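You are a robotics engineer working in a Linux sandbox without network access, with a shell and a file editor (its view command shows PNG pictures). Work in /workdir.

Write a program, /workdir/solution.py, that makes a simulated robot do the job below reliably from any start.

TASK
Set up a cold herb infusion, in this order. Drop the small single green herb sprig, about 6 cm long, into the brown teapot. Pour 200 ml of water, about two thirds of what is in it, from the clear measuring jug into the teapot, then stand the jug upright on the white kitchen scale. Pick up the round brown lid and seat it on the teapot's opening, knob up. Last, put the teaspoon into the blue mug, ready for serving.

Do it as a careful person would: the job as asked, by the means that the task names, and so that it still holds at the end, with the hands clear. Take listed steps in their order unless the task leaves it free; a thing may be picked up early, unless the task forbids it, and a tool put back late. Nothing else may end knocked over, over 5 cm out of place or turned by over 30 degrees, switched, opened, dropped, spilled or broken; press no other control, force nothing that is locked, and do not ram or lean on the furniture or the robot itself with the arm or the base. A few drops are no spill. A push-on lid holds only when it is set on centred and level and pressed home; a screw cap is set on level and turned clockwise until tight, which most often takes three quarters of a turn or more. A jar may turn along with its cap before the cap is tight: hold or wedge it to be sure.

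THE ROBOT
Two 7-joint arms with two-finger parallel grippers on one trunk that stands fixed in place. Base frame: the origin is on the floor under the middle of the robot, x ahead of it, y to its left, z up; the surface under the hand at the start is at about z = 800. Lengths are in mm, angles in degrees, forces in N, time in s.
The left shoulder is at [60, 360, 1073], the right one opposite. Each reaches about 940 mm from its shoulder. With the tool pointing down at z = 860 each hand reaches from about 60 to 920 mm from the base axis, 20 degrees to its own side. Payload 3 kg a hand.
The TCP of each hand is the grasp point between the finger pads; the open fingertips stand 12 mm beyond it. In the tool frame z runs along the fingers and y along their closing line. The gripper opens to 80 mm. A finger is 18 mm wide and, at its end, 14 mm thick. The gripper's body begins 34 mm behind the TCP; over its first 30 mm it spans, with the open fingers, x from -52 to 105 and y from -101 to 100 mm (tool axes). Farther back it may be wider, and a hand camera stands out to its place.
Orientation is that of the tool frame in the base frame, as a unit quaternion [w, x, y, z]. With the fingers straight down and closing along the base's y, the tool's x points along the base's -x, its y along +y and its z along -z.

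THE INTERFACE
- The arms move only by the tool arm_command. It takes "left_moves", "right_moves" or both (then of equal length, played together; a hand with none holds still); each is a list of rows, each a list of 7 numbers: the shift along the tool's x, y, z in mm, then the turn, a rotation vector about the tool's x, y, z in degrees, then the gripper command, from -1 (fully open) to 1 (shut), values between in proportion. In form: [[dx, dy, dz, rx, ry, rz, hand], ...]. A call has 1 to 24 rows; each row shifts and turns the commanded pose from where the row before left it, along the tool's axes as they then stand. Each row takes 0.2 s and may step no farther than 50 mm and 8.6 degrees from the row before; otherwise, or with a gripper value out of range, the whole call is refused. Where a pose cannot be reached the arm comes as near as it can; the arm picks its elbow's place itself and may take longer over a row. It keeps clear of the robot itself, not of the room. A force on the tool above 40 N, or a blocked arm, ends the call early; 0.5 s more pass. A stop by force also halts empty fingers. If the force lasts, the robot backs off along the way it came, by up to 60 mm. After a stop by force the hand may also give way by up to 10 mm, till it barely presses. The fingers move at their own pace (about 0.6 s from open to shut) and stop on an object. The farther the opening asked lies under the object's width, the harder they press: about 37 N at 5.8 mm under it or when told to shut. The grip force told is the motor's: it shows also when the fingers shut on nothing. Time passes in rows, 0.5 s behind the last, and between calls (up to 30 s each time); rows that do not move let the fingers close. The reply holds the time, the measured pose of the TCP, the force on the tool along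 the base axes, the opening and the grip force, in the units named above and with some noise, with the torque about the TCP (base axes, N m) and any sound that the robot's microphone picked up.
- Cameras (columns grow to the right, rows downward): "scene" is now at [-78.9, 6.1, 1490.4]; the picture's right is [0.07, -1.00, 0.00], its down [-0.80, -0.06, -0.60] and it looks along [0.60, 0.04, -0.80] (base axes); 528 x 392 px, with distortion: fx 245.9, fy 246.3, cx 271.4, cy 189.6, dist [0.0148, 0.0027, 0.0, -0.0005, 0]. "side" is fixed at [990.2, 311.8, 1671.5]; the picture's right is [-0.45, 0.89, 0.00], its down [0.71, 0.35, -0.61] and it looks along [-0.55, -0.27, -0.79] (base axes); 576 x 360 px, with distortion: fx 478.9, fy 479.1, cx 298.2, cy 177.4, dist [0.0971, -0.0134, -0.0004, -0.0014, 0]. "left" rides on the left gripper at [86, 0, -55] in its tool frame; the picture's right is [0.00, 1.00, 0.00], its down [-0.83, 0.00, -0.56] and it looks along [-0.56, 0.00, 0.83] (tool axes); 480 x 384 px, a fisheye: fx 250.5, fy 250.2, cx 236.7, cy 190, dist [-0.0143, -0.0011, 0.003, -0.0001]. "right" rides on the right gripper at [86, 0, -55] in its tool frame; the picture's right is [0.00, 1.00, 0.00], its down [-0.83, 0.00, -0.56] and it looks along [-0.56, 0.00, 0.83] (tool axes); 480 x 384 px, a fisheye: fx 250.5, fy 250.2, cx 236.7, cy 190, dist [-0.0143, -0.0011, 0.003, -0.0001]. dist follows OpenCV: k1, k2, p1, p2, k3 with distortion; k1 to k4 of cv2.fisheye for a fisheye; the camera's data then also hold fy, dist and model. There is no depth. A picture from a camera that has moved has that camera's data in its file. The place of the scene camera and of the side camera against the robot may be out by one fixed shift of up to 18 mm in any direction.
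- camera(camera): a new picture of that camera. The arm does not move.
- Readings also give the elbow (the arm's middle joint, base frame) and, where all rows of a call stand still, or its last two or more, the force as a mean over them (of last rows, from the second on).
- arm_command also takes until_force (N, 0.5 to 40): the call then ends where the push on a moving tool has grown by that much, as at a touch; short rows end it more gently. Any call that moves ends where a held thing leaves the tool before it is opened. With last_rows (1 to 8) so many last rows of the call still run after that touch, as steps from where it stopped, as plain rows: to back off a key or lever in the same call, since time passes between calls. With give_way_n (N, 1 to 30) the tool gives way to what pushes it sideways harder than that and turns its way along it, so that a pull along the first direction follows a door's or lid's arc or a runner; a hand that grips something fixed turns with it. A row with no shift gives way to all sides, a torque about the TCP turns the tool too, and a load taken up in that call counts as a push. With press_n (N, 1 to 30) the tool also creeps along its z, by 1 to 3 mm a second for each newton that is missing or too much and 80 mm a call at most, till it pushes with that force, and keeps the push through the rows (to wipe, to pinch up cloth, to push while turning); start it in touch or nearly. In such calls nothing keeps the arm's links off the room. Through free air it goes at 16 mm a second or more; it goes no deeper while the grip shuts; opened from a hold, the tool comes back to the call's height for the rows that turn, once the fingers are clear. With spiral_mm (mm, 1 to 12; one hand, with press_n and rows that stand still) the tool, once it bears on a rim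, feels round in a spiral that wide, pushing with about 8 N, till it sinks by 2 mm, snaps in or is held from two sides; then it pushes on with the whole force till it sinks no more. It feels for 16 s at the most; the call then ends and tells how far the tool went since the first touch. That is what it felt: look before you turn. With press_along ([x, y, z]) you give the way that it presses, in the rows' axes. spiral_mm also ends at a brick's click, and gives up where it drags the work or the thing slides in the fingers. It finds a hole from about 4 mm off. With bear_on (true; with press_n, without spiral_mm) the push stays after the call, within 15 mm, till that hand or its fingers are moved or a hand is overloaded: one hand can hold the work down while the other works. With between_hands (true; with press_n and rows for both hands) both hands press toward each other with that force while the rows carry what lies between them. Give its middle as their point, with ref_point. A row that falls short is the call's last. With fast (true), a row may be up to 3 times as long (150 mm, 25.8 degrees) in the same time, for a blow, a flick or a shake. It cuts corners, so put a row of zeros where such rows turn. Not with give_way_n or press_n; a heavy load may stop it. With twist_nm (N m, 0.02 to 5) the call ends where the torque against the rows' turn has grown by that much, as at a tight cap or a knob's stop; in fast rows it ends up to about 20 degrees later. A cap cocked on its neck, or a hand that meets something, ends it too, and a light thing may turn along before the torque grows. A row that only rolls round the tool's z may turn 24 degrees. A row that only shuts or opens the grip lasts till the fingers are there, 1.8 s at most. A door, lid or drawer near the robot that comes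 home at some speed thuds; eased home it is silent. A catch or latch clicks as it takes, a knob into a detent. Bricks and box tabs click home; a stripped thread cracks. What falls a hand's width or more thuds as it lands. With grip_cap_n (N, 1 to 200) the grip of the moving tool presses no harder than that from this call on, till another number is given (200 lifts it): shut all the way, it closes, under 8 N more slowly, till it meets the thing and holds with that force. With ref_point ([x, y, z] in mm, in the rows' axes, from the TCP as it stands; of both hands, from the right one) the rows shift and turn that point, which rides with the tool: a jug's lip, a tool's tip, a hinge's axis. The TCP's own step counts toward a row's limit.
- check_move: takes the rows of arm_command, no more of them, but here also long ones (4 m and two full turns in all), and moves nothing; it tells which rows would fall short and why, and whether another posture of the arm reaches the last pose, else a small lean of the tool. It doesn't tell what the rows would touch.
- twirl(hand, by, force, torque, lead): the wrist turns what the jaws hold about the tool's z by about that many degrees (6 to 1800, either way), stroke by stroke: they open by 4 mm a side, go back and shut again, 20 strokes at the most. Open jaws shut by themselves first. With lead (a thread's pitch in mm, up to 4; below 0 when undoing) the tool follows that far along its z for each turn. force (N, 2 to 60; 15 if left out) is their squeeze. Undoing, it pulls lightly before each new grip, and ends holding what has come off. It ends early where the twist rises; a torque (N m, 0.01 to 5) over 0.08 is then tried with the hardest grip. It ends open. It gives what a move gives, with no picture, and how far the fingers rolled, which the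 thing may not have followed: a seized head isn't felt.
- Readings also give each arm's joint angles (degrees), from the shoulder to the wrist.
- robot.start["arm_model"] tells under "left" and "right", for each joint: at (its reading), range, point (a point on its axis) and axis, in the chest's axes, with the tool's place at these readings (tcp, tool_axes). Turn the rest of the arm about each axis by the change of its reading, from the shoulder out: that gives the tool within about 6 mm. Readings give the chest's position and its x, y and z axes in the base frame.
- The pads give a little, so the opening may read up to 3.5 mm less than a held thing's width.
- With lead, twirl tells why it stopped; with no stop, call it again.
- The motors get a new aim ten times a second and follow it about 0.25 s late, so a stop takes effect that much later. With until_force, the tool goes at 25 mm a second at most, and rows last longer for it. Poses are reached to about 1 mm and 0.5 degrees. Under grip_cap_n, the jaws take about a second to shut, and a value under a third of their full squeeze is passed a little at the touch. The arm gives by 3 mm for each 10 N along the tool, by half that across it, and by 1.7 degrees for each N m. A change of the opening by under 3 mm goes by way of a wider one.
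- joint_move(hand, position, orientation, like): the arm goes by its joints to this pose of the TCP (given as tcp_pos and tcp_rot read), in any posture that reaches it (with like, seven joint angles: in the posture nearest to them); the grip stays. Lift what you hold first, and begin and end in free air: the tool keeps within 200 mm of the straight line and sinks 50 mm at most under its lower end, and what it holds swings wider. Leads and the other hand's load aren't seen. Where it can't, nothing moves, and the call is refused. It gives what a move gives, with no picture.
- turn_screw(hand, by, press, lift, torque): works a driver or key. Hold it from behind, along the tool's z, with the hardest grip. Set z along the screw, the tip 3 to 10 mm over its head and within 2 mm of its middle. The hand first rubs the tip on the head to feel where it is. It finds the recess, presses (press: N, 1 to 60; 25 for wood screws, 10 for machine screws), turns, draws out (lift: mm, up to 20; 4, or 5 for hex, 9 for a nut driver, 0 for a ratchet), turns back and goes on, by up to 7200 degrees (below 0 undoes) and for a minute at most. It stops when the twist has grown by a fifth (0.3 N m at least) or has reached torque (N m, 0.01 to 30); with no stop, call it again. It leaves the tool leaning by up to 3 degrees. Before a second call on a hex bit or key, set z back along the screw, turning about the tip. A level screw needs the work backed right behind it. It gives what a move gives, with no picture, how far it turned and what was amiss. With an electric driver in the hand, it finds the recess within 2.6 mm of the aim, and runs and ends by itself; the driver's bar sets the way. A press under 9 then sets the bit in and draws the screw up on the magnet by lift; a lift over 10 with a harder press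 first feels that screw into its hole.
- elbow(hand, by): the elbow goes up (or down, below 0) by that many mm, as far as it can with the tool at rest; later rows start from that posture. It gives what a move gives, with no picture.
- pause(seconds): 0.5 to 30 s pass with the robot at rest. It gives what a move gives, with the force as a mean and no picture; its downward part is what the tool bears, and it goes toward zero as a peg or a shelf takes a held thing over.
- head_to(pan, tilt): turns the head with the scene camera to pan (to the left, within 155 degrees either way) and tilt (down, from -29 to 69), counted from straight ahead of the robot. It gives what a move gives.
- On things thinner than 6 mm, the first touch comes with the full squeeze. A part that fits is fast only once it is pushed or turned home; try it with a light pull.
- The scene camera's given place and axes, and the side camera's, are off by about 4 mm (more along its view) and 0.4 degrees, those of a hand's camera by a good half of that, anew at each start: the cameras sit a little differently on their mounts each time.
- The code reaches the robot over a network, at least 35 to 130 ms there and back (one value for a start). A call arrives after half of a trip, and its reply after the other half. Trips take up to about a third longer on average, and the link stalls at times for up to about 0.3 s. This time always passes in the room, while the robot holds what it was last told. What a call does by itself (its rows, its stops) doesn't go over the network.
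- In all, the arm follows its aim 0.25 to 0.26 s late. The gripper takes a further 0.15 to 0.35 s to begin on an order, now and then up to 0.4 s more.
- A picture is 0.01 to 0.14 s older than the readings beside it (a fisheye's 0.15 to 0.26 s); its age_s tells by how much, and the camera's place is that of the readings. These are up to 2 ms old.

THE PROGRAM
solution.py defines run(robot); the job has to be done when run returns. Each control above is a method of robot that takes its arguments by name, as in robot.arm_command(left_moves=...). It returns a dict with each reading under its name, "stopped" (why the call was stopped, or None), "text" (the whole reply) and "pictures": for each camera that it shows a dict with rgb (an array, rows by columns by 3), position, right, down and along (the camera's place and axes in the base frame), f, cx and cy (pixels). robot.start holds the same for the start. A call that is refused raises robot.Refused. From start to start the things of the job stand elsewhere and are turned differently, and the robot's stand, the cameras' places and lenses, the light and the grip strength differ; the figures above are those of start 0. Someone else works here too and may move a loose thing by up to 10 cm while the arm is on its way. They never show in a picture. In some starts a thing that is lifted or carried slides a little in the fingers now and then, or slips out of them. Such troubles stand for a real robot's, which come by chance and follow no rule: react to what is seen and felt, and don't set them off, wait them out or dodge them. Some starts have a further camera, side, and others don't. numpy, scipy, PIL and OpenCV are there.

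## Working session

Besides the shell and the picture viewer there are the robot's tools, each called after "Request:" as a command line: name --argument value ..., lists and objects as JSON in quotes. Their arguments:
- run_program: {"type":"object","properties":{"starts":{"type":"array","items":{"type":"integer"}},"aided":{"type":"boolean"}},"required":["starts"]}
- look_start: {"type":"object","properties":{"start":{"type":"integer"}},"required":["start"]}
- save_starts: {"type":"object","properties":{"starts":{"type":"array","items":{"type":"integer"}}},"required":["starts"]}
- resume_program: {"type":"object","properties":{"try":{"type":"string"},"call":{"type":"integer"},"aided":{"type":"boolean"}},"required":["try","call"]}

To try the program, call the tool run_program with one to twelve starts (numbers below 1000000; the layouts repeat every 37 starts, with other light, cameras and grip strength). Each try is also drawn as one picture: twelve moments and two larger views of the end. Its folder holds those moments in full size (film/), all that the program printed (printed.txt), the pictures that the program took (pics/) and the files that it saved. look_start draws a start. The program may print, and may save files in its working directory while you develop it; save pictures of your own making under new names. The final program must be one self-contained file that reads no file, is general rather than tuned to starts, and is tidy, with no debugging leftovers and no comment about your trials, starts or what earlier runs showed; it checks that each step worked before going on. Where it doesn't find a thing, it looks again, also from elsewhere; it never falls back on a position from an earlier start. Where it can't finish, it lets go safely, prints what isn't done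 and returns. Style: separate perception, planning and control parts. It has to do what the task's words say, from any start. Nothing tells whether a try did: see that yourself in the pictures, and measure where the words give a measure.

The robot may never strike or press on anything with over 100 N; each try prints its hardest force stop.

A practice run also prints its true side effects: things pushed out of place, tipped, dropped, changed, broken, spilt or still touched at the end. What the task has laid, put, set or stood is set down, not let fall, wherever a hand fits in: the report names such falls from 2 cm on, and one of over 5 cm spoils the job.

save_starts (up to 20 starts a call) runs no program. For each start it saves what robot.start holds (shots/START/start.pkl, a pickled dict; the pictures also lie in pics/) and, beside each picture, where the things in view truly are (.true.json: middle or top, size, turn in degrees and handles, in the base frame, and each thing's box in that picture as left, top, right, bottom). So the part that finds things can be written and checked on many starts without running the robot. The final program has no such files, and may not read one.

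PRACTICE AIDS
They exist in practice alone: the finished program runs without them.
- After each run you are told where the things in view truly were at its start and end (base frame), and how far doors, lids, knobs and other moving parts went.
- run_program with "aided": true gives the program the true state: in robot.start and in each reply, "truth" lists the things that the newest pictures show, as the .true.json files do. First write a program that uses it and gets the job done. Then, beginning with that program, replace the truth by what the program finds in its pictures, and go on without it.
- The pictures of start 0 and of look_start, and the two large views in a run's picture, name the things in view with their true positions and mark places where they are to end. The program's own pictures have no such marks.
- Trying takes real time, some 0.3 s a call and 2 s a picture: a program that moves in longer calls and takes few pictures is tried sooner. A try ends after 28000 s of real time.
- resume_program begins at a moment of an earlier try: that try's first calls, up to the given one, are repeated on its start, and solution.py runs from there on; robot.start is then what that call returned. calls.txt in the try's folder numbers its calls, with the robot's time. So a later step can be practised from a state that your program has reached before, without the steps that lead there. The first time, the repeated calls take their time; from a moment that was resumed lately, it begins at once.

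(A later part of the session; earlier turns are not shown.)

```bash
cd /workdir/dev; cat src/b_perception.py
```

```text
# ======================================================================================
# Perception
# ======================================================================================

WORK_AREA = (290.0, 800.0, -560.0, 560.0)       # x and y range in which things are looked for
FINGER_PARTS = [((0, 12), (14, 12), (17, -8), (0, -8)), ((6, -6), (17, -4), (31, -24), (31, -38), (12, -38))]


def ramp(values, none, full):
    return np.clip((values - none) / (full - none), 0, 1)


# How much a pixel looks like each material, from its brightness and its red and blue against green,
# all as logarithms and counted from those of the table's wood.
MATERIALS = {
    "dark": lambda light, red, blue: ramp(light, -0.15, -0.9) * ramp(blue, 0.9, 0.6),
    "glaze": lambda light, red, blue: ramp(red, 0.04, 0.26) * ramp(light, -0.1, -0.5) * ramp(light, -2.5, -1.3),
    "hollow": lambda light, red, blue: np.maximum(ramp(light, -1.1, -2.4), ramp(red, 0.15, -0.2) * ramp(light, -0.1, -0.5)),
    "glass": lambda light, red, blue: ramp(blue - red, -0.1, 0.7) * 2.5,
    "water": lambda light, red, blue: ramp(blue - red, 0.1, 0.35) * ramp(blue - red, 0.8, 0.6) * ramp(light, -0.7, -0.4),
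    "pale": lambda light, red, blue: ramp(blue - red, 0.1, 0.65),
    "blue": lambda light, red, blue: ramp(blue - red, 0.9, 1.35),
    "white": lambda light, red, blue: ramp(blue - red, 0.25, 0.7) * ramp(light, -0.2, 0.3),
    "green": lambda light, red, blue: ramp(red, -0.06, -0.22) * ramp(blue, 0.3, 0.05) * ramp(light, 0.05, -0.25),
    "steel": lambda light, red, blue: np.minimum(1, ramp(blue - red, 0.1, 0.65) + ramp(light, -0.15, -1.1) * ramp(red, 0.2, 0.05)),
}


class Picture:
    """A hand camera's picture. Counting its colours from the wood's takes out the light and the camera's
    colour cast. What the hand hides is NaN."""

    def __init__(self, data, pose, opening):
        self.data, self.pose, self.opening = data, pose, opening
        self.position = np.float32(data["position"])
        self.axes = np.float32([data["right"], data["down"], data["along"]])
        logs = np.log(cv2.GaussianBlur(np.float32(data["rgb"]), (0, 0), 0.6) + 6)
        colours = np.dstack([logs.mean(2), logs[..., 0] - logs[..., 1], logs[..., 2] - logs[..., 1]])
        colours[self.hidden()] = np.nan
        self.colours = np.moveaxis(colours - self.wood_colour(colours), 2, 0)
        self.shades = {}

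    def project(self, points):
        seen = (np.asarray(points, np.float32) - self.position) @ self.axes.T
        off_axis = np.hypot(seen[..., 0], seen[..., 1]) + 1e-6
        angle = np.arctan2(off_axis, seen[..., 2])
        bent = angle * np.polyval(np.float32([*self.data["dist"][::-1], 1]), np.minimum(angle, 1.3) ** 2)
        focal, centre = [self.data["f"], self.data["fy"]], [self.data["cx"], self.data["cy"]]
        return seen[..., :2] * (bent / off_axis)[..., None] * np.float32(focal) + np.float32(centre)

    def sample(self, image, points):
        """The image's values where the points (n, m, 3) appear."""
        return cv2.remap(image, self.project(points), None, cv2.INTER_LINEAR, borderValue=(np.nan,) * 3)

    def shade(self, material, blur=0.0):
        if (material, blur) not in self.shades:
            image = np.float32(MATERIALS[material](*self.colours))
            if blur:
                seen = np.isfinite(image)
                weight = cv2.GaussianBlur(np.float32(seen), (0, 0), blur)
                image = cv2.GaussianBlur(np.nan_to_num(image), (0, 0), blur) / np.where(seen, weight, np.nan)
            self.shades[material, blur] = image
        return self.shades[material, blur]

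    def from_tool(self, points):
        return self.pose[:3] + np.asarray(points, float) @ tool_axes(self.pose).T

    def hidden(self):
        rows, columns = np.indices(self.data["rgb"].shape[:2])
        mask = np.uint8(np.hypot(columns - self.data["cx"], rows - self.data["cy"]) > 260)
        edge = self.project(self.from_tool(grid_points((23,), np.linspace(-130, 130, 27), (-34,))))
        mask[rows > np.interp(columns, *edge.T)] = 1
        for side, part in product((-1, 1), FINGER_PARTS):
            corners = [(x, side * (self.opening / 2 + y), z) for x in (-10, 10) for y, z in part]
            cv2.fillConvexPoly(mask, cv2.convexHull(np.int32(self.project(self.from_tool(corners)))), 1)
        return cv2.dilate(mask, np.ones((11, 11), np.uint8)) > 0

    def wood_colour(self, colours):
        seen = self.sample(colours, area_grid(WORK_AREA, 8, TABLE_Z)).reshape(-1, 3)
        seen = seen[(seen[:, 1] > 0.1) & (seen[:, 1] < 0.55) & (seen[:, 2] < -0.3)]
        if len(seen) < 20:
            return np.full(3, np.nan, np.float32)
        return np.median(seen[seen[:, 0] >= np.percentile(seen[:, 0], 25)], axis=0)


def area_grid(area, step, z):
    """Points (x, y, 3) that cover an area at the height z."""
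    x, y = np.meshgrid(np.arange(*area[:2], step), np.arange(*area[2:], step), indexing="ij")
    return np.dstack([x, y, np.full_like(x, z)])


def area_around(thing, reach):
    return thing.x - reach, thing.x + reach, thing.y - reach, thing.y + reach


def fuse(pictures, points, values):
    """Mean of the values that the pictures give for the points; near views count most. NaN if none does."""
    weights = np.array([np.sum((points - picture.position) ** 2, axis=-1) ** -2.0 for picture in pictures])
    weights = weights * np.isfinite(values)
    return np.nansum(weights * values, 0) / np.where(weights.any(0), weights.sum(0), np.nan)


def top_view(pictures, material, points):
    """The material's shade at the points, 0 where they are out of view."""
    return np.nan_to_num(fuse(pictures, points, [picture.sample(picture.shade(material), points) for picture in pictures]))


# ---- Outlines ------------------------------------------------------------------------
# A piece of outline is a row of points with tangents and radii, in the thing's own axes. The edge is seen
# at that radius from each point, square to the tangent and to the line of sight, with the material inside.

Outline = namedtuple("Outline", "material points tangents radii")


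def curve(material, points):
    """An edge that runs anticlockwise round the material, seen from above."""
    points = np.array(points, float)
    return Outline(material, (points[1:] + points[:-1]) / 2, np.diff(points, axis=0), np.zeros(len(points) - 1))


def ring(material, radius, height, count=36):
    angles = np.linspace(0, 360, count + 1)
    return curve(material, np.reshape(radius, (-1, 1)) / np.cos(np.pi / count) * heading(angles) + height * Z)


def tube(material, stations, count):
    """Both sides of a bent rod through the stations (x, z, radius)."""
    x, z, radii = (np.interp(np.linspace(0, len(stations) - 1, count), np.arange(len(stations)), column)
                   for column in np.transpose(stations))
    points = np.column_stack([x, 0 * x, z])
    tangents = np.gradient(points, axis=0)
    return Outline(material, np.vstack([points, points]), np.vstack([tangents, -tangents]), np.r_[radii, radii])


def ball(material, height, radius, count=36):
    tangents = heading(np.arange(count) * 360 / count)
    return Outline(material, np.tile(height * Z, (count, 1)), tangents, np.full(count, radius))


def plate(material, along, across, height, count):
    """The straight parts of the sides of a level rectangle, given by its ranges."""
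    corners = [(along[i], across[j], height) for i, j in ((0, 0), (1, 0), (1, 1), (0, 1), (0, 0))]
    sides = [curve(material, np.linspace(a, b, count + 3)[1:-1]) for a, b in zip(corners, corners[1:])]
    return Outline(material, *(np.concatenate([side[k] for side in sides]) for k in (1, 2, 3)))


def inverse(outline):
    return outline._replace(tangents=-outline.tangents)


JUG_RIM_RADII = np.interp(np.abs(wrap(np.linspace(0, 360, 49))), (0, 145, 165, 180), (59.5, 59.5, 64.5, 72))
SPOON_STATIONS = SPOON_PROFILE[1:-1, [0, 2, 1]]         # as (x, z, radius)

# A thing shows as a blob of some material, at a height, with a radius and at a place along the thing.
Blob = namedtuple("Blob", "material height radius along", defaults=(0.0,))
# The sharp outlines place a thing exactly; the rough ones only help to tell it from other things.
Model = namedtuple("Model", "blobs sharp rough least_support yaw_step", defaults=(10.0,))
MODELS = {
    "teapot": Model(
        [Blob("hollow", POT_HEIGHT, 38), Blob("glaze", 75, 62)],
        [ring("hollow", POT_MOUTH - 1, POT_HEIGHT, 60),
         tube("dark", [(-82, 55, 17), (-97, 80, 11), (-108, 103, 8.5), (-120, 114, 7.5)], 10)],
        [ball("glaze", 71, 67), tube("dark", [(80, 100, 7.5), (100, 98, 7.5), (113, 72, 7.5), (110, 55, 7.5)], 8)],
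        0.4),
    "scale": Model(
        [Blob("white", SCALE_HEIGHT, 90)],
        [plate("white", (-110, 110), (-85, 85), 15, 14)],
        [inverse(plate("white", (-95, -72), (-30, 30), SCALE_HEIGHT, 3))],
        0.4),
    "jug": Model(
        [Blob("water", 30, 48)],
        [ring("glass", JUG_RIM_RADII, JUG_HEIGHT, 48), ring("glass", 51.3, JUG_WATER_LEVEL),
         tube("glass", [(66, 135, 10.5), (92, 133, 10.5)], 8), tube("glass", [(95, 125, 10.5), (95, 45, 10.5)], 5)],
        [ring("glass", JUG_FOOT, 2, 18)],
        0.4),
    "mug": Model(
        [Blob("pale", 80, 38), Blob("blue", 50, 42)],
        [ring("pale", MUG_RADIUS + 0.8, MUG_HEIGHT),
         tube("blue", [(46, 80, 6), (63, 78, 5), (72, 55, 4.5), (61, 28, 4.5)], 12)],
        [inverse(ring("blue", 36.5, MUG_HEIGHT, 18)), ring("blue", MUG_RADIUS, 3, 18)],
        0.3),
    "lid": Model(
        [Blob("glaze", 15, 40)],
        [ring(material, LID_RADIUS, LID_EDGE_HEIGHT, 30) for material in ("dark", "glaze")],
        [],
        0.5, 360.0),
    "spoon": Model(
        [Blob("pale", 8, 14, 46)],
        [tube("steel", SPOON_STATIONS[:5], 16), tube("pale", SPOON_STATIONS[6:], 9),
         curve("pale", [(68, -6, 6), (70, 0, 6), (68, 6, 6)]), curve("steel", [(-68, 2, 2), (-69, 0, 2), (-68, -2, 2)])],
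        [],
        0.6, 5.0),
}


def outline_fit(outlines, pictures, places, axes, blur, full=1.0):
    """For each placing (n, 3), (n, 3, 3): the mean step in shade across the outlines where they are in
    view, as a share of the full step. Outlines that are mostly out of view count for less."""
    total, count = np.zeros(len(places)), np.zeros(len(places))
    places, axes = np.float32(places), np.float32(axes).swapaxes(1, 2)
    for material, points, tangents, radii in outlines:
        centres, tangents = np.float32(points) @ axes + places[:, None], np.float32(tangents) @ axes
        radii, steps = np.float32(radii)[:, None], []
        for picture in pictures:
            sight = centres - picture.position
            distance = np.linalg.norm(sight, axis=-1, keepdims=True)
            outward = np.cross(sight, tangents)
            outward /= np.linalg.norm(outward, axis=-1, keepdims=True) + 1e-6
            edge = radii / np.sqrt(np.maximum(1 - (radii / distance) ** 2, 0.3))
            gap = (1 + blur) * distance / picture.data["f"]
            inside = centres + np.where(edge > 0, np.maximum(edge - gap, 0), -gap) * outward
            shade = picture.shade(material, blur)
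            step = picture.sample(shade, inside) - picture.sample(shade, centres + (edge + gap) * outward)
            steps.append(np.clip(step / full, -0.5, 1))
        steps = fuse(pictures, centres, steps)
        total += np.nansum(steps, axis=1)
        count += np.isfinite(steps).sum(axis=1)
    return total / np.maximum(count, 0.6 * sum(len(outline.radii) for outline in outlines))


def climb(score, start, steps, rounds):
    """Pattern search for the best of score(candidates), with steps that halve when nothing is gained."""
    best, steps = np.array(start, float), np.array(steps, float)
    pattern = np.array(list(product(*[(0, -1, 1) if step else (0,) for step in steps])))
    for _ in range(rounds):
        scores = score(best + pattern * steps)
        winner = int(np.argmax(scores))
        best = best + pattern[winner] * steps
        if winner == 0:
            steps /= 2
    return best, scores[winner]


# ---- Things on the table -------------------------------------------------------------

def find_blobs(pictures, blob, area, count):
    """Middles of the patches that look most like the blob and least like their surroundings."""
    step = max(2.0, blob.radius / 8)
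    points = area_grid(area + 1.8 * blob.radius * np.array([-1, 1, -1, 1]), step, TABLE_Z + blob.height)
    reach = np.hypot(*np.mgrid[-15:16, -15:16]) * step / blob.radius
    disc, around = reach < 1, (reach > 1.25) & (reach < 1.8)
    kernel = disc / disc.sum() - around / around.sum()
    contrast = cv2.filter2D(np.float32(top_view(pictures, blob.material, points)), -1, kernel)
    x, y = points[..., 0], points[..., 1]
    peaks = ((contrast == ndimage.maximum_filter(contrast, 11)) & (contrast > 0.03)
             & (x > area[0]) & (x < area[1]) & (y > area[2]) & (y < area[3]))
    return points[peaks][np.argsort(-contrast[peaks])[:count], :2]


class Matcher:
    """Fits a thing's outlines to pictures. Candidates are rows of x, y and yaw."""

    def __init__(self, name, pictures):
        self.model, self.pictures = MODELS[name], pictures
        self.yaws = np.arange(0, 360, self.model.yaw_step)
        self.turning = 0.4 * self.model.yaw_step * (len(self.yaws) > 1)

    def fit(self, candidates, outlines, blur, full):
        places = np.column_stack([candidates[:, :2], np.full(len(candidates), TABLE_Z)])
        axes = Rotation.from_euler("z", candidates[:, 2:], degrees=True).as_matrix()
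        return outline_fit(outlines, self.pictures, places, axes, blur, full)

    def coarse(self, candidates):
        return self.fit(candidates, self.model.sharp + self.model.rough, 2.5, 0.5)

    def best_yaw(self, places):
        """The best candidate among places (n, yaws, 2) that go with the yaws."""
        candidates = np.column_stack([places.reshape(-1, 2), np.tile(self.yaws, len(places))])
        return candidates[np.argmax(self.coarse(candidates))]

    def approach(self, start):
        return climb(self.coarse, start, (3, 3, self.turning), 6)[0]

    def settle(self, start):
        """The exact fit near start, and the share of its outlines that the pictures support."""
        best = climb(lambda candidates: self.fit(candidates, self.model.sharp, 1.0, 1.0),
                     self.approach(start), (1.5, 1.5, self.turning / 2), 12)[0]
        return Thing(*best), self.fit(best[None], self.model.sharp + self.model.rough, 1.2, 0.35)[0]

    def search(self, area):
        starts = []
        for blob in self.model.blobs:
            shifts = blob.radius / 5 * grid_points((-1, 0, 1), (-1, 0, 1), (0,))[:, None]
            for middle in find_blobs(self.pictures, blob, area, int(np.clip(160 / blob.radius, 3, 10))):
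                starts.append(self.approach(self.best_yaw(middle + (shifts - blob.along * heading(self.yaws))[..., :2])))
        if not starts:
            return None, 0.0
        best = starts[np.argmax(self.coarse(np.array(starts)))]
        return self.settle(self.best_yaw(np.tile(best[:2], (1, len(self.yaws), 1))))


def find_sprig(pictures, area):
    """The green patch that has the sprig's size and lies by itself."""
    for middle in find_blobs(pictures, Blob("green", 6, 26), area, 4):
        points = area_grid(area_around(Thing(*middle), 70), 1.0, TABLE_Z + 6)
        green, places = top_view(pictures, "green", points), points[..., :2]
        for _ in range(3):
            inner = green * (np.linalg.norm(places - middle, axis=-1) < 40)
            middle = np.average(places, (0, 1), inner + 1e-9)
        spread, directions = np.linalg.eigh(np.cov(places.reshape(-1, 2).T, aweights=inner.ravel() + 1e-9))
        if 150 < inner.sum() < 1400 and green.sum() < 1.3 * inner.sum() and spread[0] < 11 ** 2:
            return Thing(*middle, np.degrees(np.arctan2(directions[1, 1], directions[0, 1])))
    return None


def locate(name, pictures, near=None):
    """Where a thing stands on the table, or None. With near, only that neighbourhood is searched, and a
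    thing that is still there keeps about its yaw, even if its handle is out of view."""
    area = area_around(near, 125) if near else WORK_AREA
    if name == "sprig":
        return find_sprig(pictures, area)
    matcher = Matcher(name, pictures)
    thing, support = matcher.search(area)
    if near:
        tracked, its_support = matcher.settle(near[:3])
        if its_support + 0.1 > support or tracked.distance_to(thing) < 8:
            thing, support = tracked, its_support
    return thing if support >= matcher.model.least_support else None


class Clutter:
    """Heights of everything else on the table. A spot is free where some picture shows bare wood there,
    and what stands on the other spots is no higher than the lowest place that wood is seen through."""

    AREA, CELL, TALLEST = (260.0, 960.0, -640.0, 640.0), 5.0, 260.0

    def __init__(self, pictures, things):
        floor = area_grid(self.AREA, self.CELL, TABLE_Z)
        woods = [self.wood(picture) for picture in pictures]
        bare = np.array([picture.sample(wood, floor) for picture, wood in zip(pictures, woods)])
        known = np.array([picture.sample(self.silhouettes(picture, things), floor) for picture in pictures])
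        free = (bare > 0.5).any(0)
        taken = ndimage.binary_opening(((bare <= 0.5) & (known < 0.5)).any(0) & ~free, np.ones((3, 3)))
        # The table begins where most of a row is wood.
        taken[:np.argmax(free.sum(1) > 0.55 * np.isfinite(bare).any(0).sum(1)) + 2] = False
        levels = np.arange(0, self.TALLEST + 1, self.CELL)
        solid, self.heights = [taken], np.zeros(taken.shape)
        for level in levels[1:]:
            self.heights[solid[-1]] = level
            through = [picture.sample(wood, floor + level * Z) > 0.5 for picture, wood in zip(pictures, woods)]
            solid.append(solid[-1] & ~np.any(through, axis=0))
        space = np.pad(np.stack(solid, -1), ((0, 0), (0, 0), (0, 30)))
        self.field = np.float32(ndimage.distance_transform_edt(~space) - 0.5) * self.CELL

    @staticmethod
    def wood(picture):
        """1 where the picture shows the table; its grain and seams are smoothed away."""
        light, red, blue = (cv2.medianBlur(np.nan_to_num(channel), 5) for channel in picture.colours)
        plain = (light > -0.7) & (light < 0.45) & (np.abs(blue - red + 0.1) < 0.3) & (np.abs(red + 0.5 * blue - 0.03) < 0.13)
        plain = cv2.morphologyEx(np.uint8(plain), cv2.MORPH_OPEN, np.ones((5, 5), np.uint8))
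        return np.where(np.isnan(picture.colours[0]), np.nan, plain).astype(np.float32)

    @staticmethod
    def silhouettes(picture, things):
        mask = np.zeros(picture.colours[0].shape, np.float32)
        for name, thing in things.items():
            for along, across, radius, height in BULK[name]:
                circle = (radius + 8) * heading(np.arange(0, 360, 30)) + (along, across, 0)
                corners = picture.project(thing.point(np.vstack([circle, circle + height * Z])))
                cv2.fillConvexPoly(mask, cv2.convexHull(np.int32(corners)), 1)
        return mask

    def distance(self, points):
        cells = np.rint((points - (self.AREA[0], self.AREA[2], TABLE_Z)) / self.CELL).astype(int)
        inside = np.clip(cells, 0, np.array(self.field.shape) - 1)
        beyond = np.linalg.norm(np.float32(cells - inside), axis=-1) * self.CELL
        return np.hypot(self.field[inside[..., 0], inside[..., 1], inside[..., 2]], beyond)


# ---- Things in the hand --------------------------------------------------------------

# Outlines that show of a held thing, and how it can slip: ranges of the shifts along its own axes and
# of its swivel between the pads.
IN_HAND = {
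    "lid": (MODELS["lid"].sharp, (-9, 9), (-6, 6), (-6, 6), (0, 0)),
    "spoon": (MODELS["spoon"].sharp, (-45, 30), (-3, 3), (0, 0), (-66, 66)),
}


def held_fit(name, picture, hold, blur=2.0, full=0.35):
    """How well the picture supports each hold, given as places (n, 3) and axes (n, 3, 3) or singly."""
    axes = tool_axes(picture.pose) @ np.reshape(hold.axes, (-1, 3, 3)).swapaxes(1, 2)
    places = picture.pose[:3] - (axes @ np.reshape(hold.place, (-1, 3, 1)))[..., 0]
    return outline_fit(IN_HAND[name][0], [picture], places, axes, blur, full)


def measure_hold(name, picture, hold):
    """How the thing really sits in the hand, and the share of its outlines that the picture supports."""
    ranges = IN_HAND[name][1:]

    def slipped(slips):
        return Hold(hold.place + slips[..., :3], hold.axes @ Rotation.from_rotvec(slips[..., 3:] * Y, degrees=True).as_matrix())

    slips = np.array(list(product(*[np.arange(low, high + 1, 3.0) for low, high in ranges])))
    best = slips[np.argmax(held_fit(name, picture, slipped(slips), 3.5, 0.5) - np.linalg.norm(slips, axis=1) / 1000)]
    best = climb(lambda slips: held_fit(name, picture, slipped(slips), 1.5, 1.0), best,
                 [1.5 * (high > low) for low, high in ranges], 10)[0]
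    return slipped(best), held_fit(name, picture, slipped(best))[0]


# ---- Results -------------------------------------------------------------------------

def mouth_points(pot):
    points = area_grid(area_around(pot, POT_MOUTH), 1.0, TABLE_Z + POT_HEIGHT)
    return points[np.hypot(points[..., 0] - pot.x, points[..., 1] - pot.y) < POT_MOUTH - 3][None]


def sprig_is_in(picture, pot):
    """In the dark of the brown teapot only the sprig is green."""
    smooth = cv2.GaussianBlur(np.float32(picture.data["rgb"]), (0, 0), 3) + 1
    red, green, blue = picture.sample(smooth, mouth_points(pot))[0].T
    return np.mean(green ** 2 > 1.7 * red * blue) > 0.01


def mouth_is_shut(picture, pot):
    return np.nanmean(picture.sample(picture.colours[0], mouth_points(pot)) < -1.9) < 0.02


def spoon_is_in(picture, mug):
    """The end of the handle shows beyond the mug's rim."""
    handle = tube("steel", [(45, 0, 4), (66, 0, 4.3)], 10)
    leans, azimuths = grid_points((24, 28, 32), np.arange(0, 360, 2), (0,))[:, :2].T
    axes = Rotation.from_euler("yz", np.column_stack([leans - 90, azimuths]), degrees=True).as_matrix()
    middles = mug.point((0, 0, 66)) + 12.5 * heading(azimuths)
    free_handle = np.abs(wrap(azimuths - mug.yaw)) > 18
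    return outline_fit([handle], [picture], middles, axes, 1.2, 0.35)[free_handle].max()


DIGIT_PITCH, DIGIT_WIDTH, DIGIT_HEIGHT, DISPLAY_STEP = 11.0, 9.8, 14.0, 0.5


def digit_template(digit):
    font = cv2.FONT_HERSHEY_COMPLEX if digit in (1, 3) else cv2.FONT_HERSHEY_SIMPLEX    # the nearer shape
    sheet = cv2.putText(np.zeros((200, 200), np.uint8), str(digit), (30, 160), font, 5, 255, 20)
    left, top, width, height = cv2.boundingRect(sheet)
    size = (round(DIGIT_WIDTH / DISPLAY_STEP), round(DIGIT_HEIGHT / DISPLAY_STEP))
    glyph = np.pad(cv2.resize(np.float32(sheet[top:top + height, left:left + width]), size, interpolation=cv2.INTER_AREA), ((4, 4), (1, 1)))
    return cv2.GaussianBlur(glyph, (0, 0), 1.5)


def read_scale(picture, scale):
    """The three-figure weight on the display in grams, or None."""
    along, across = np.meshgrid(np.arange(-66, -100, -DISPLAY_STEP), np.arange(35, -20, -DISPLAY_STEP), indexing="ij")
    ink = -picture.sample(np.float32(picture.data["rgb"]).mean(2), scale.point(np.dstack([along, across, 0 * along + SCALE_HEIGHT])))
    matches = np.array([cv2.matchTemplate(np.nan_to_num(ink), digit_template(digit), cv2.TM_CCOEFF_NORMED) for digit in range(10)])
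    matches = ndimage.maximum_filter(matches, (1, 1, 3))
    pitch = round(DIGIT_PITCH / DISPLAY_STEP)
    places = np.array([matches[..., k * pitch:matches.shape[2] - (2 - k) * pitch] for k in range(3)])
    fits = places.max(1).min(0)
    row, column = np.unravel_index(np.argmax(places.max(1).sum(0)), fits.shape)
    global DBG; DBG = np.sort(places[:, :, row, column], 1)[:, -2:]
    return int(places[:, :, row, column].argmax(1) @ (100, 10, 1)) if fits[row, column] > 0.68 else None
```

```bash
cd /workdir/dev; cat src/c_planning.py
```

```text
# ======================================================================================
# Planning
# ======================================================================================

TRAVEL_Z = TABLE_Z + 200        # TCP height at which the fingers pass over all of the job's things
ELBOW_STRAIGHT = 27.0           # reading of the fourth joint at full stretch
GOOD_MARGIN, LEAST_MARGIN = 18.0, 2.0   # distance from the joint limits
DEXTERITY_DEGREES = 500.0       # turns the arm's manipulability into such a distance
TIP_GAP = 2.2                   # the fingertips close this far above the table


class Chain:
    """Kinematics of one arm. Like the robot, it follows a path with the least joint motion."""

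    def __init__(self, model, chest, chest_axes):
        self.zero = np.array(model["at"])
        self.limits = np.array(model["range"])
        self.limits[3, 0] = ELBOW_STRAIGHT
        self.points = np.array(model["point"]) @ chest_axes + chest
        axes = np.array(model["axis"]) @ chest_axes
        self.axes = axes / np.linalg.norm(axes, axis=1, keepdims=True)
        self.tcp = np.array(model["tcp"]) @ chest_axes + chest
        self.tool = (np.array(model["tool_axes"]) @ chest_axes).T

    def forward(self, joints):
        """TCP position, tool axes and each joint's point and axis, for postures (n, 7)."""
        rotation, shift = np.tile(np.eye(3), (len(joints), 1, 1)), np.zeros((len(joints), 3))
        points, axes = [], []
        for point, axis, angle in zip(self.points, self.axes, (joints - self.zero).T):
            points.append(rotation @ point + shift)
            axes.append(rotation @ axis)
            rotation = rotation @ Rotation.from_rotvec(angle[:, None] * axis, degrees=True).as_matrix()
            shift = points[-1] - rotation @ point
        return rotation @ self.tcp + shift, rotation @ self.tool, np.stack(points, 1), np.stack(axes, 1)

    def follow(self, joints, poses):
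        """Tracks paths (n, m, 7). Returns each path's least distance from a joint limit or a singular
        posture (negative if it is out of reach), the joints' points at every pose, and the last postures."""
        joints = np.tile(np.asarray(joints, float), (len(poses), 1))
        margin, trace = np.full(len(poses), np.inf), []
        for goal, goal_axes in zip(poses[..., :3].swapaxes(0, 1), tool_axes(poses).swapaxes(0, 1)):
            for _ in range(3):
                tcp, tool, points, axes = self.forward(joints)
                twist = Rotation.from_matrix(goal_axes @ tool.swapaxes(1, 2)).as_rotvec()
                error = np.hstack([(goal - tcp) / 1000, twist])
                jacobian = np.concatenate([np.cross(axes, (tcp[:, None] - points) / 1000), axes], 2)
                gram = jacobian.swapaxes(1, 2) @ jacobian + 1e-4 * np.eye(6)
                step = (jacobian @ np.linalg.solve(gram, error[..., None]))[..., 0]
                joints += np.clip(np.degrees(step), -25, 25)
            room = np.minimum(joints - self.limits[:, 0], self.limits[:, 1] - joints).min(1)
            room = np.minimum(room, DEXTERITY_DEGREES * np.sqrt(np.linalg.det(gram)))
            missed = np.linalg.norm(goal - tcp, axis=1)
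            margin = np.minimum(margin, np.where(missed > 10, np.minimum(room, -missed), room))
            trace.append(points)
        return margin, np.stack(trace, 1), joints


HAND_BODY = np.vstack([
    grid_points((-21, 0, 21), np.linspace(-101, 101, 15), (-35,)),
    grid_points((-27, 27), np.linspace(-103, 103, 11), (-68,)),
    grid_points((-32, 32), np.linspace(-104, 104, 9), (-110,)),
    grid_points((-52,), (-18, 0, 18), (-46, -82)),
    grid_points((55,), (0,), (-78,)),
    grid_points((76, 94, 110), (-18, 0, 18), (-52, -80)),
    *[48 * heading(np.arange(0, 360, 45)) + z * Z for z in (-140, -190)],
])
JUG_BODY = np.vstack([
    *[np.interp(z, (0, JUG_HEIGHT), (JUG_FOOT, JUG_RIM)) * heading(np.arange(0, 360, 20)) + z * Z
      for z in np.linspace(0, JUG_HEIGHT, 6)],
    [JUG_LIP, (0, 0, 0), (100, 0, 30), (101, 0, 80), (100, 0, 130)],
])


def finger_points(opening):
    return np.vstack([grid_points((-9, 9), (-opening / 2 - out, opening / 2 + out), (z,))
                      for out, z in ((14, FINGERTIP), (17, -6), (27, -25))])


class Obstacles:
    """Distances to the known things, to the clutter and to any further upright cylinders."""

    def __init__(self, things, clutter, without=(), posts=()):
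        self.clutter = clutter
        self.cylinders = [(*thing.point((along, across, height)), radius)
                          for name, thing in things.items() if name not in without
                          for along, across, radius, height in BULK[name]] + list(posts)

    def distance(self, points):
        points = points.astype(np.float32)
        nearest = self.clutter.distance(points)
        for x, y, top, radius in np.float32(self.cylinders):
            beside = np.hypot(points[..., 0] - x, points[..., 1] - y) - radius
            above = points[..., 2] - top
            apart = np.hypot(np.maximum(beside, 0), np.maximum(above, 0))
            nearest = np.minimum(nearest, apart + np.minimum(np.maximum(beside, above), 0))
        return nearest

    def clearance(self, poses, points):
        """Least distance of points that ride with the tool, (k, 3) or (n, k, 3), on paths (n, m, 7)."""
        points = np.broadcast_to(points, (len(poses), *np.shape(points)[-2:]))
        placed = points[:, None] @ tool_axes(poses).swapaxes(-1, -2) + poses[..., None, :3]
        return self.distance(placed).min(axis=(1, 2))


Rating = namedtuple("Rating", "margin clearance")


def rate(arm, paths, obstacles, opening):
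    """Joint margin and clearance of the arm on each path (n, keys, 7), starting where it is now."""
    paths = np.asarray(paths)
    poses = subdivide(np.concatenate([np.tile(arm.aim, (len(paths), 1, 1)), paths], 1), 60, 20)
    margin, joints, _ = arm.chain.follow(arm.joints, poses)
    clearance = np.full(len(paths), -np.inf)
    ok = margin >= LEAST_MARGIN
    if ok.any():
        poses, wrist, elbow = poses[ok], joints[ok][:, :, 5], joints[ok][:, :, 3]
        forearm = np.stack([wrist + share * (elbow - wrist) for share in (0, 0.25, 0.5)], 2)
        lowest = (poses[..., 2:3] + tool_axes(poses)[..., 2, :] @ HAND_BODY.T).min(axis=(1, 2))
        clearance[ok] = np.min([obstacles.clearance(poses, np.vstack([HAND_BODY, finger_points(opening)])),
                                obstacles.distance(forearm).min(axis=(1, 2)) - 80,
                                2 * (lowest - TABLE_Z)], axis=0)
    return Rating(margin, clearance)


def merit(rating, good_clearance):
    """At most 2, for a path with plenty of room; it falls ever faster as room runs out."""
    shortfall = (np.clip(1 - rating.margin / GOOD_MARGIN, 0, None) ** 2 / 2
                 + np.clip(1 - rating.clearance / good_clearance, 0, None) ** 2 * 2)
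    return np.where(rating.margin >= LEAST_MARGIN, 2 - shortfall, -np.inf)


def spins_like(spin, period=360):
    """All spins that equal the given one, up to the period, and that a wrist might reach."""
    return np.arange((spin + 290) % period - 290, 290, period)


def viewpoint(arm, target, distance, off_vertical=8.0, azimuth=None):
    """Pose from which the hand camera sees the target in the free middle of its picture."""
    if azimuth is None:
        away = np.asarray(target) - arm.chain.points[0]
        azimuth = np.degrees(np.arctan2(away[1], away[0]))
    axes = turn(Z, azimuth) @ turn(Y, 20 - off_vertical) @ DOWN
    sight = turn(Z, azimuth) @ turn(Y, -off_vertical) @ -Z
    return make_pose(target - distance * sight - axes @ HAND_CAMERA, azimuth, axes)


# A grasp of a thing on the table. hover is the pose high above it; local is the tool's place and axes
# in the thing's own axes.
Grasp = namedtuple("Grasp", "arm pose opening merit clearance")


def best_grasp(arms, obstacles, options, opening, good_clearance=22.0):
    """The best of the options (pose, penalty) for any of the arms, approached from above."""
    paths = np.array([[at_height(pose, TRAVEL_Z + 40), at_height(pose, TRAVEL_Z), pose] for pose, _ in options])
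    penalties = np.array([penalty for _, penalty in options])
    best = None
    for arm in arms:
        rating = rate(arm, paths, obstacles, opening)
        stretch = np.linalg.norm(paths[:, -1, :3] - arm.chain.points[0], axis=1)
        merits = merit(rating, good_clearance) - penalties - np.abs(paths[:, -1, 3] - arm.aim[3]) / 3000 - stretch / 5000
        k = int(np.argmax(merits))
        if np.isfinite(merits[k]) and (best is None or merits[k] > best.merit):
            best = Grasp(arm, paths[k, -1], opening, merits[k], rating.clearance[k])
    return best


def plan_sprig_grasp(arms, obstacles, sprig):
    place = sprig.point((0, 0, FINGERTIP + TIP_GAP))
    options = [(make_pose(place, spin), (skew / 70) ** 2)
               for skew in range(-75, 90, 15) for spin in spins_like(sprig.yaw + skew, 180)]
    grasp = best_grasp(arms, obstacles, options, opening=60)
    if grasp and abs(np.sin(np.radians(grasp.pose[3] - sprig.yaw))) > 0.4:
        return grasp._replace(opening=76)
    return grasp


def plan_lid_grasp(arms, obstacles, lid):
    place = lid.point((0, 0, LID_HEIGHT - 2))
    return best_grasp(arms, obstacles, [(make_pose(place, spin), 0) for spin in range(-210, 211, 15)], opening=44)


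def plan_pot_approach(arm, obstacles, pot, low_z):
    """Spin with which the hand can look at the teapot's mouth from above and then reach down to it."""
    spins = np.arange(-180, 181, 15)
    paths = [[pot_lookout(pot, spin), make_pose((pot.x, pot.y, TRAVEL_Z), spin),
              make_pose((pot.x, pot.y, low_z), spin)] for spin in spins]
    merits = merit(rate(arm, paths, obstacles, 20), 40) - np.abs(spins - arm.aim[3]) / 3000
    return spins[np.argmax(merits)] if np.isfinite(merits.max()) else None


def pot_lookout(pot, spin):
    """Pose from which the camera sees the whole mouth past whatever the fingers hold."""
    return make_pose(np.array([pot.x, pot.y, TRAVEL_Z + 15]) + 52 * heading(spin), spin)


# ---- Pouring -------------------------------------------------------------------------
# The handle lets the full jug swivel between the pads, so the hand pinches the jug's wall just beside
# the handle, far above the water and opposite the spout.

PINCH_BESIDE_HANDLE, PINCH_RADIUS, PINCH_HEIGHT, PINCH_OPENING = 28.0, 55.6, 114.0, 34.0
CARRY_Z = TABLE_Z + POT_HEIGHT + 25     # height of the jug's foot on its way
POUR_TILTS = (0.0, 20.0, 40.0, 55.0, 65.0, 80.0)
LIP_BEHIND = 10.0                       # the lip stays this far behind the middle of the mouth
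LIP_ABOVE = (167.0, 128.0, 76.0, 42.0, 29.0, 19.0)          # its height over the mouth at those tilts


class JugHold:
    """One of the four ways to pinch the jug: either side of the handle, either way round."""

    def __init__(self, side, facing):
        self.side, self.facing = side, facing
        azimuth = side * PINCH_BESIDE_HANDLE
        self.spin = azimuth + facing * 90
        self.place = PINCH_RADIUS * heading(azimuth) + PINCH_HEIGHT * Z
        self.axes = turn(heading(azimuth + 90), JUG_WALL_SLOPE) @ turn(Z, self.spin) @ DOWN
        # Tipping halfway between the spout and the point opposite the pinch keeps the spout lowest
        # and halves the twist between the pads.
        self.flow = -heading(azimuth / 2)

    def jug_points(self):
        return (JUG_BODY - self.place) @ self.axes

    def upright(self, foot, yaw):
        """Tool pose for the jug standing with its foot's middle at the given place."""
        return make_pose(foot + turn(Z, yaw) @ self.place, yaw + self.spin, turn(Z, yaw) @ self.axes)

    def pouring(self, pot, yaw, tilt):
        """Tool pose for the jug tipped by tilt with its lip over the teapot's mouth."""
        jug_axes = turn(Z, yaw) @ turn(np.cross(Z, self.flow), tilt)
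        lip = (pot.point((0, 0, POT_HEIGHT + np.interp(tilt, POUR_TILTS, LIP_ABOVE)))
               - LIP_BEHIND * turn(Z, yaw) @ self.flow)
        return make_pose(lip + jug_axes @ (self.place - JUG_LIP), yaw + self.spin, jug_axes @ self.axes)

    def tilt(self, pose):
        return float(np.degrees(np.arccos(min(1, (tool_axes(pose) @ self.axes.T)[2, 2]))))

    def pouring_path(self, pot, yaw):
        return [self.pouring(pot, yaw, tilt) for tilt in POUR_TILTS]


def rate_with_jug(arm, paths, holds, obstacles, carried):
    """Like rate, also for the jug itself between the keys given by the slice carried."""
    paths = np.array(paths)
    margin, clearance = rate(arm, paths, obstacles, PINCH_OPENING)
    ok = np.isfinite(clearance)
    if ok.any():
        points = np.array([hold.jug_points() for hold in holds])[ok]
        # The jug is meant to come close to the teapot, so its distances count double.
        clearance[ok] = np.minimum(clearance[ok], 2 * obstacles.clearance(subdivide(paths[ok, carried], 50, 20), points))
    return Rating(margin, clearance)


Pour = namedtuple("Pour", "hold grasp_yaw pour_yaw margin clearance")


def plan_pour(arm, obstacles, jug, pot):
    """Chooses the pinch together with the side of the teapot to pour from."""
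    foot = jug.point((0, 0, 0))
    options, paths = [], []
    for hold in (JugHold(side, facing) for side, facing in product((1, -1), repeat=2)):
        for grasp_yaw in spins_like(jug.yaw + hold.spin) - hold.spin:
            grasp = hold.upright(foot, grasp_yaw)
            approach = [at_height(grasp, TRAVEL_Z + 60), grasp, shifted(grasp, (CARRY_Z - jug.z) * Z)]
            if rate(arm, [approach], obstacles, PINCH_OPENING).margin[0] < LEAST_MARGIN:
                continue
            for pour_yaw in np.arange(-240, 241, 12) - hold.spin:
                options.append((hold, grasp_yaw, pour_yaw))
                paths.append(approach + hold.pouring_path(pot, pour_yaw))
    if not options:
        return None
    rating = rate_with_jug(arm, paths, [option[0] for option in options], obstacles, slice(2, None))
    merits = merit(rating, 36) - np.array([abs(a - b) for _, a, b in options]) / 2500
    k = int(np.argmax(merits))
    return Pour(*options[k], rating.margin[k], rating.clearance[k]) if np.isfinite(merits[k]) else None


def plan_pour_yaw(arm, obstacles, hold, pot):
    """Chooses anew the side to pour from, with the jug already in the hand."""
    yaws = np.arange(-240, 241, 12) - hold.spin
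    rating = rate_with_jug(arm, [[arm.aim] + hold.pouring_path(pot, yaw) for yaw in yaws],
                           [hold] * len(yaws), obstacles, slice(None))
    merits = merit(rating, 36) - np.abs(yaws + hold.spin - arm.aim[3]) / 2500
    return yaws[np.argmax(merits)] if np.isfinite(merits.max()) else None


def plan_jug_stand(arm, obstacles, hold, foot, display=None):
    """Yaw with which to stand the held jug at foot; the handle is kept off the scale's display."""
    yaws = np.arange(-240, 241, 12) - hold.spin
    paths = [[arm.aim, hold.upright(np.r_[foot[:2], CARRY_Z], yaw), hold.upright(foot, yaw)] for yaw in yaws]
    merits = merit(rate_with_jug(arm, paths, [hold] * len(yaws), obstacles, slice(None)), 36)
    merits -= np.abs(yaws + hold.spin - arm.aim[3]) / 2500
    if display is not None:
        merits -= 0.3 * (np.abs(wrap(yaws - display)) < 45)
    return yaws[np.argmax(merits)] if np.isfinite(merits.max()) else None


def water_left(hold, tilt):
    """Millilitres that stay in the jug when it is tipped by tilt."""
    floor, wall = 3.0, 2.0
    up = np.cos(np.radians(tilt)) * Z - np.sin(np.radians(tilt)) * hold.flow
    heights = np.arange(floor + 0.5, JUG_HEIGHT)
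    radii = np.interp(heights, (0, JUG_HEIGHT), (JUG_FOOT, JUG_RIM)) - wall
    chord = np.clip((heights * up[2] - JUG_LIP @ up) / (radii * np.sin(np.radians(tilt))), -1, 1)
    return float(np.sum(radii ** 2 * (np.arccos(chord) - chord * np.sqrt(1 - chord ** 2)))) / 1000


def tilt_leaving(hold, millilitres):
    return optimize.brentq(lambda tilt: water_left(hold, tilt) - millilitres, 20, 89)


# ---- The spoon -----------------------------------------------------------------------

SPOON_OPENING = 26.0


def spoon_grip(spoon, along, pitch, spin):
    """Tool pose with the fingertips astride the spoon, along mm from its middle. With a positive pitch
    the fingers point towards the bowl."""
    axes = turn(Z, spoon.yaw) @ turn(Y, -pitch) @ turn(Z, spin - spoon.yaw) @ DOWN
    depth = -(finger_points(0) @ axes[2]).min()
    tips = spoon.point((along, 0, 0)) - 8 * axes[:, 2] * (1, 1, 0)
    gap = np.clip(np.interp(along - 5, *SPOON_PROFILE[:, ::2].T) - 4, -1, TIP_GAP)
    return make_pose(tips + (depth + gap) * Z, spin, axes)


def plan_serving_grasp(arms, obstacles, spoon):
    """A slanted grasp of the handle, from which the spoon can be stood in the mug."""
    options = [(spoon_grip(spoon, along, pitch, spin), abs(pitch - 30) / 50 + abs(along + 15) / 50)
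               for along, (pitch, facing) in product((-22, -15), ((14, 180), (22, 180), (30, 180), (36, 180), (14, 0), (20, 0)))
               for spin in spins_like(spoon.yaw + facing)]
    return best_grasp(arms, obstacles, options, SPOON_OPENING, good_clearance=18)


def plan_shifting_grasp(arms, obstacles, spoon):
    """Any grasp that lifts a spoon out of a tight place."""
    options = [(spoon_grip(spoon, along, pitch, spin), (skew / 45) ** 2 + (pitch / 70) ** 2 + (along / 60) ** 2)
               for along, pitch, skew in product((-55, -35, -15, 0, 12, 46), (-30, -15, 0, 15, 30), (-30, -15, 0, 15, 30))
               for spin in spins_like(spoon.yaw + skew, 180)]
    return best_grasp(arms, obstacles, options, opening=44, good_clearance=18)


def held_pose(place, axes, hold_place, hold_axes, near_spin):
    """Tool pose that puts a held thing at place with the given axes."""
    tool = axes @ hold_axes
    return make_pose(place + axes @ hold_place, spin_of(tool, near_spin), tool)


def plan_spoon_rest(arm, obstacles, hold_place, hold_axes, region):
    """Pose that lays the held spoon on a free part of the table, turned for the serving grasp."""
    spots = grid_points(np.arange(region[0], region[1], 25), np.arange(region[2], region[3], 25), (TABLE_Z + 5,))
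    room = obstacles.distance(spots)
    spots = spots[np.argsort(-np.minimum(room, 150) + 0.02 * np.linalg.norm(spots - arm.aim[:3], axis=1))[:12]]
    paths, penalties = [], []
    for spot, yaw in product(spots, range(0, 360, 30)):
        spoon = Thing(spot[0], spot[1], yaw)
        rest = held_pose(spoon.point((0, 0, 0)), turn(Z, yaw), hold_place, hold_axes, arm.aim[3])
        again = spoon_grip(spoon, -15, 30, rest[3] + wrap(yaw + 180 - rest[3]))
        paths.append([at_height(rest, TRAVEL_Z), rest, at_height(rest, TRAVEL_Z), at_height(again, TRAVEL_Z), again])
        penalties.append(-min(obstacles.distance(spoon.point(np.outer((-70, 0, 70), X) + 5 * Z)).min(), 60) / 60)
    merits = merit(rate(arm, paths, obstacles, 44), 30) - penalties
    return paths[np.argmax(merits)][1] if np.isfinite(merits.max()) else None


def spoon_in_mug(mug, azimuth, lean, hold_place, hold_axes, near_spin):
    """Tool pose with the spoon's bowl on the mug's floor and its handle leaning towards azimuth."""
    axes = turn(Z, azimuth + 180) @ turn(Y, 90 - lean)
    tip = mug.point((0, 0, MUG_FLOOR + 4)) - (MUG_HEIGHT / 2 * np.tan(np.radians(lean)) - 2) * heading(azimuth)
    return held_pose(tip - SPOON_TIP * axes[:, 0], axes, hold_place, hold_axes, near_spin)


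def plan_spoon_stand(arm, obstacles, mug, hold_place, hold_axes):
    """Azimuth, lean and spin with which to lower the held spoon into the mug."""
    options, paths = [], []
    for azimuth, lean in product(range(0, 360, 15), (15, 22)):
        pose = spoon_in_mug(mug, azimuth, lean, hold_place, hold_axes, 0)
        for spin in spins_like(pose[3]):
            low = pose + (spin - pose[3]) * np.eye(7)[3]
            options.append((azimuth, lean, spin))
            paths.append([shifted(low, (MUG_HEIGHT + 50) * Z), low])
    margin, clearance = rate(arm, paths, obstacles, SPOON_OPENING)
    # The fingers reach into the mug, but the rest of the hand has to stay clear of it.
    over_mug = Obstacles({"mug": mug}, obstacles.clutter).clearance(np.array(paths), HAND_BODY)
    clearance = np.minimum(clearance, 2 * over_mug)
    merits = merit(Rating(margin, clearance), 24)
    merits -= np.array([abs(spin - arm.aim[3]) / 2500 + (22 - lean) / 60 for _, lean, spin in options])
    best = np.argmax(merits)
    return options[best] if clearance[best] > 0 and np.isfinite(merits[best]) else None
```

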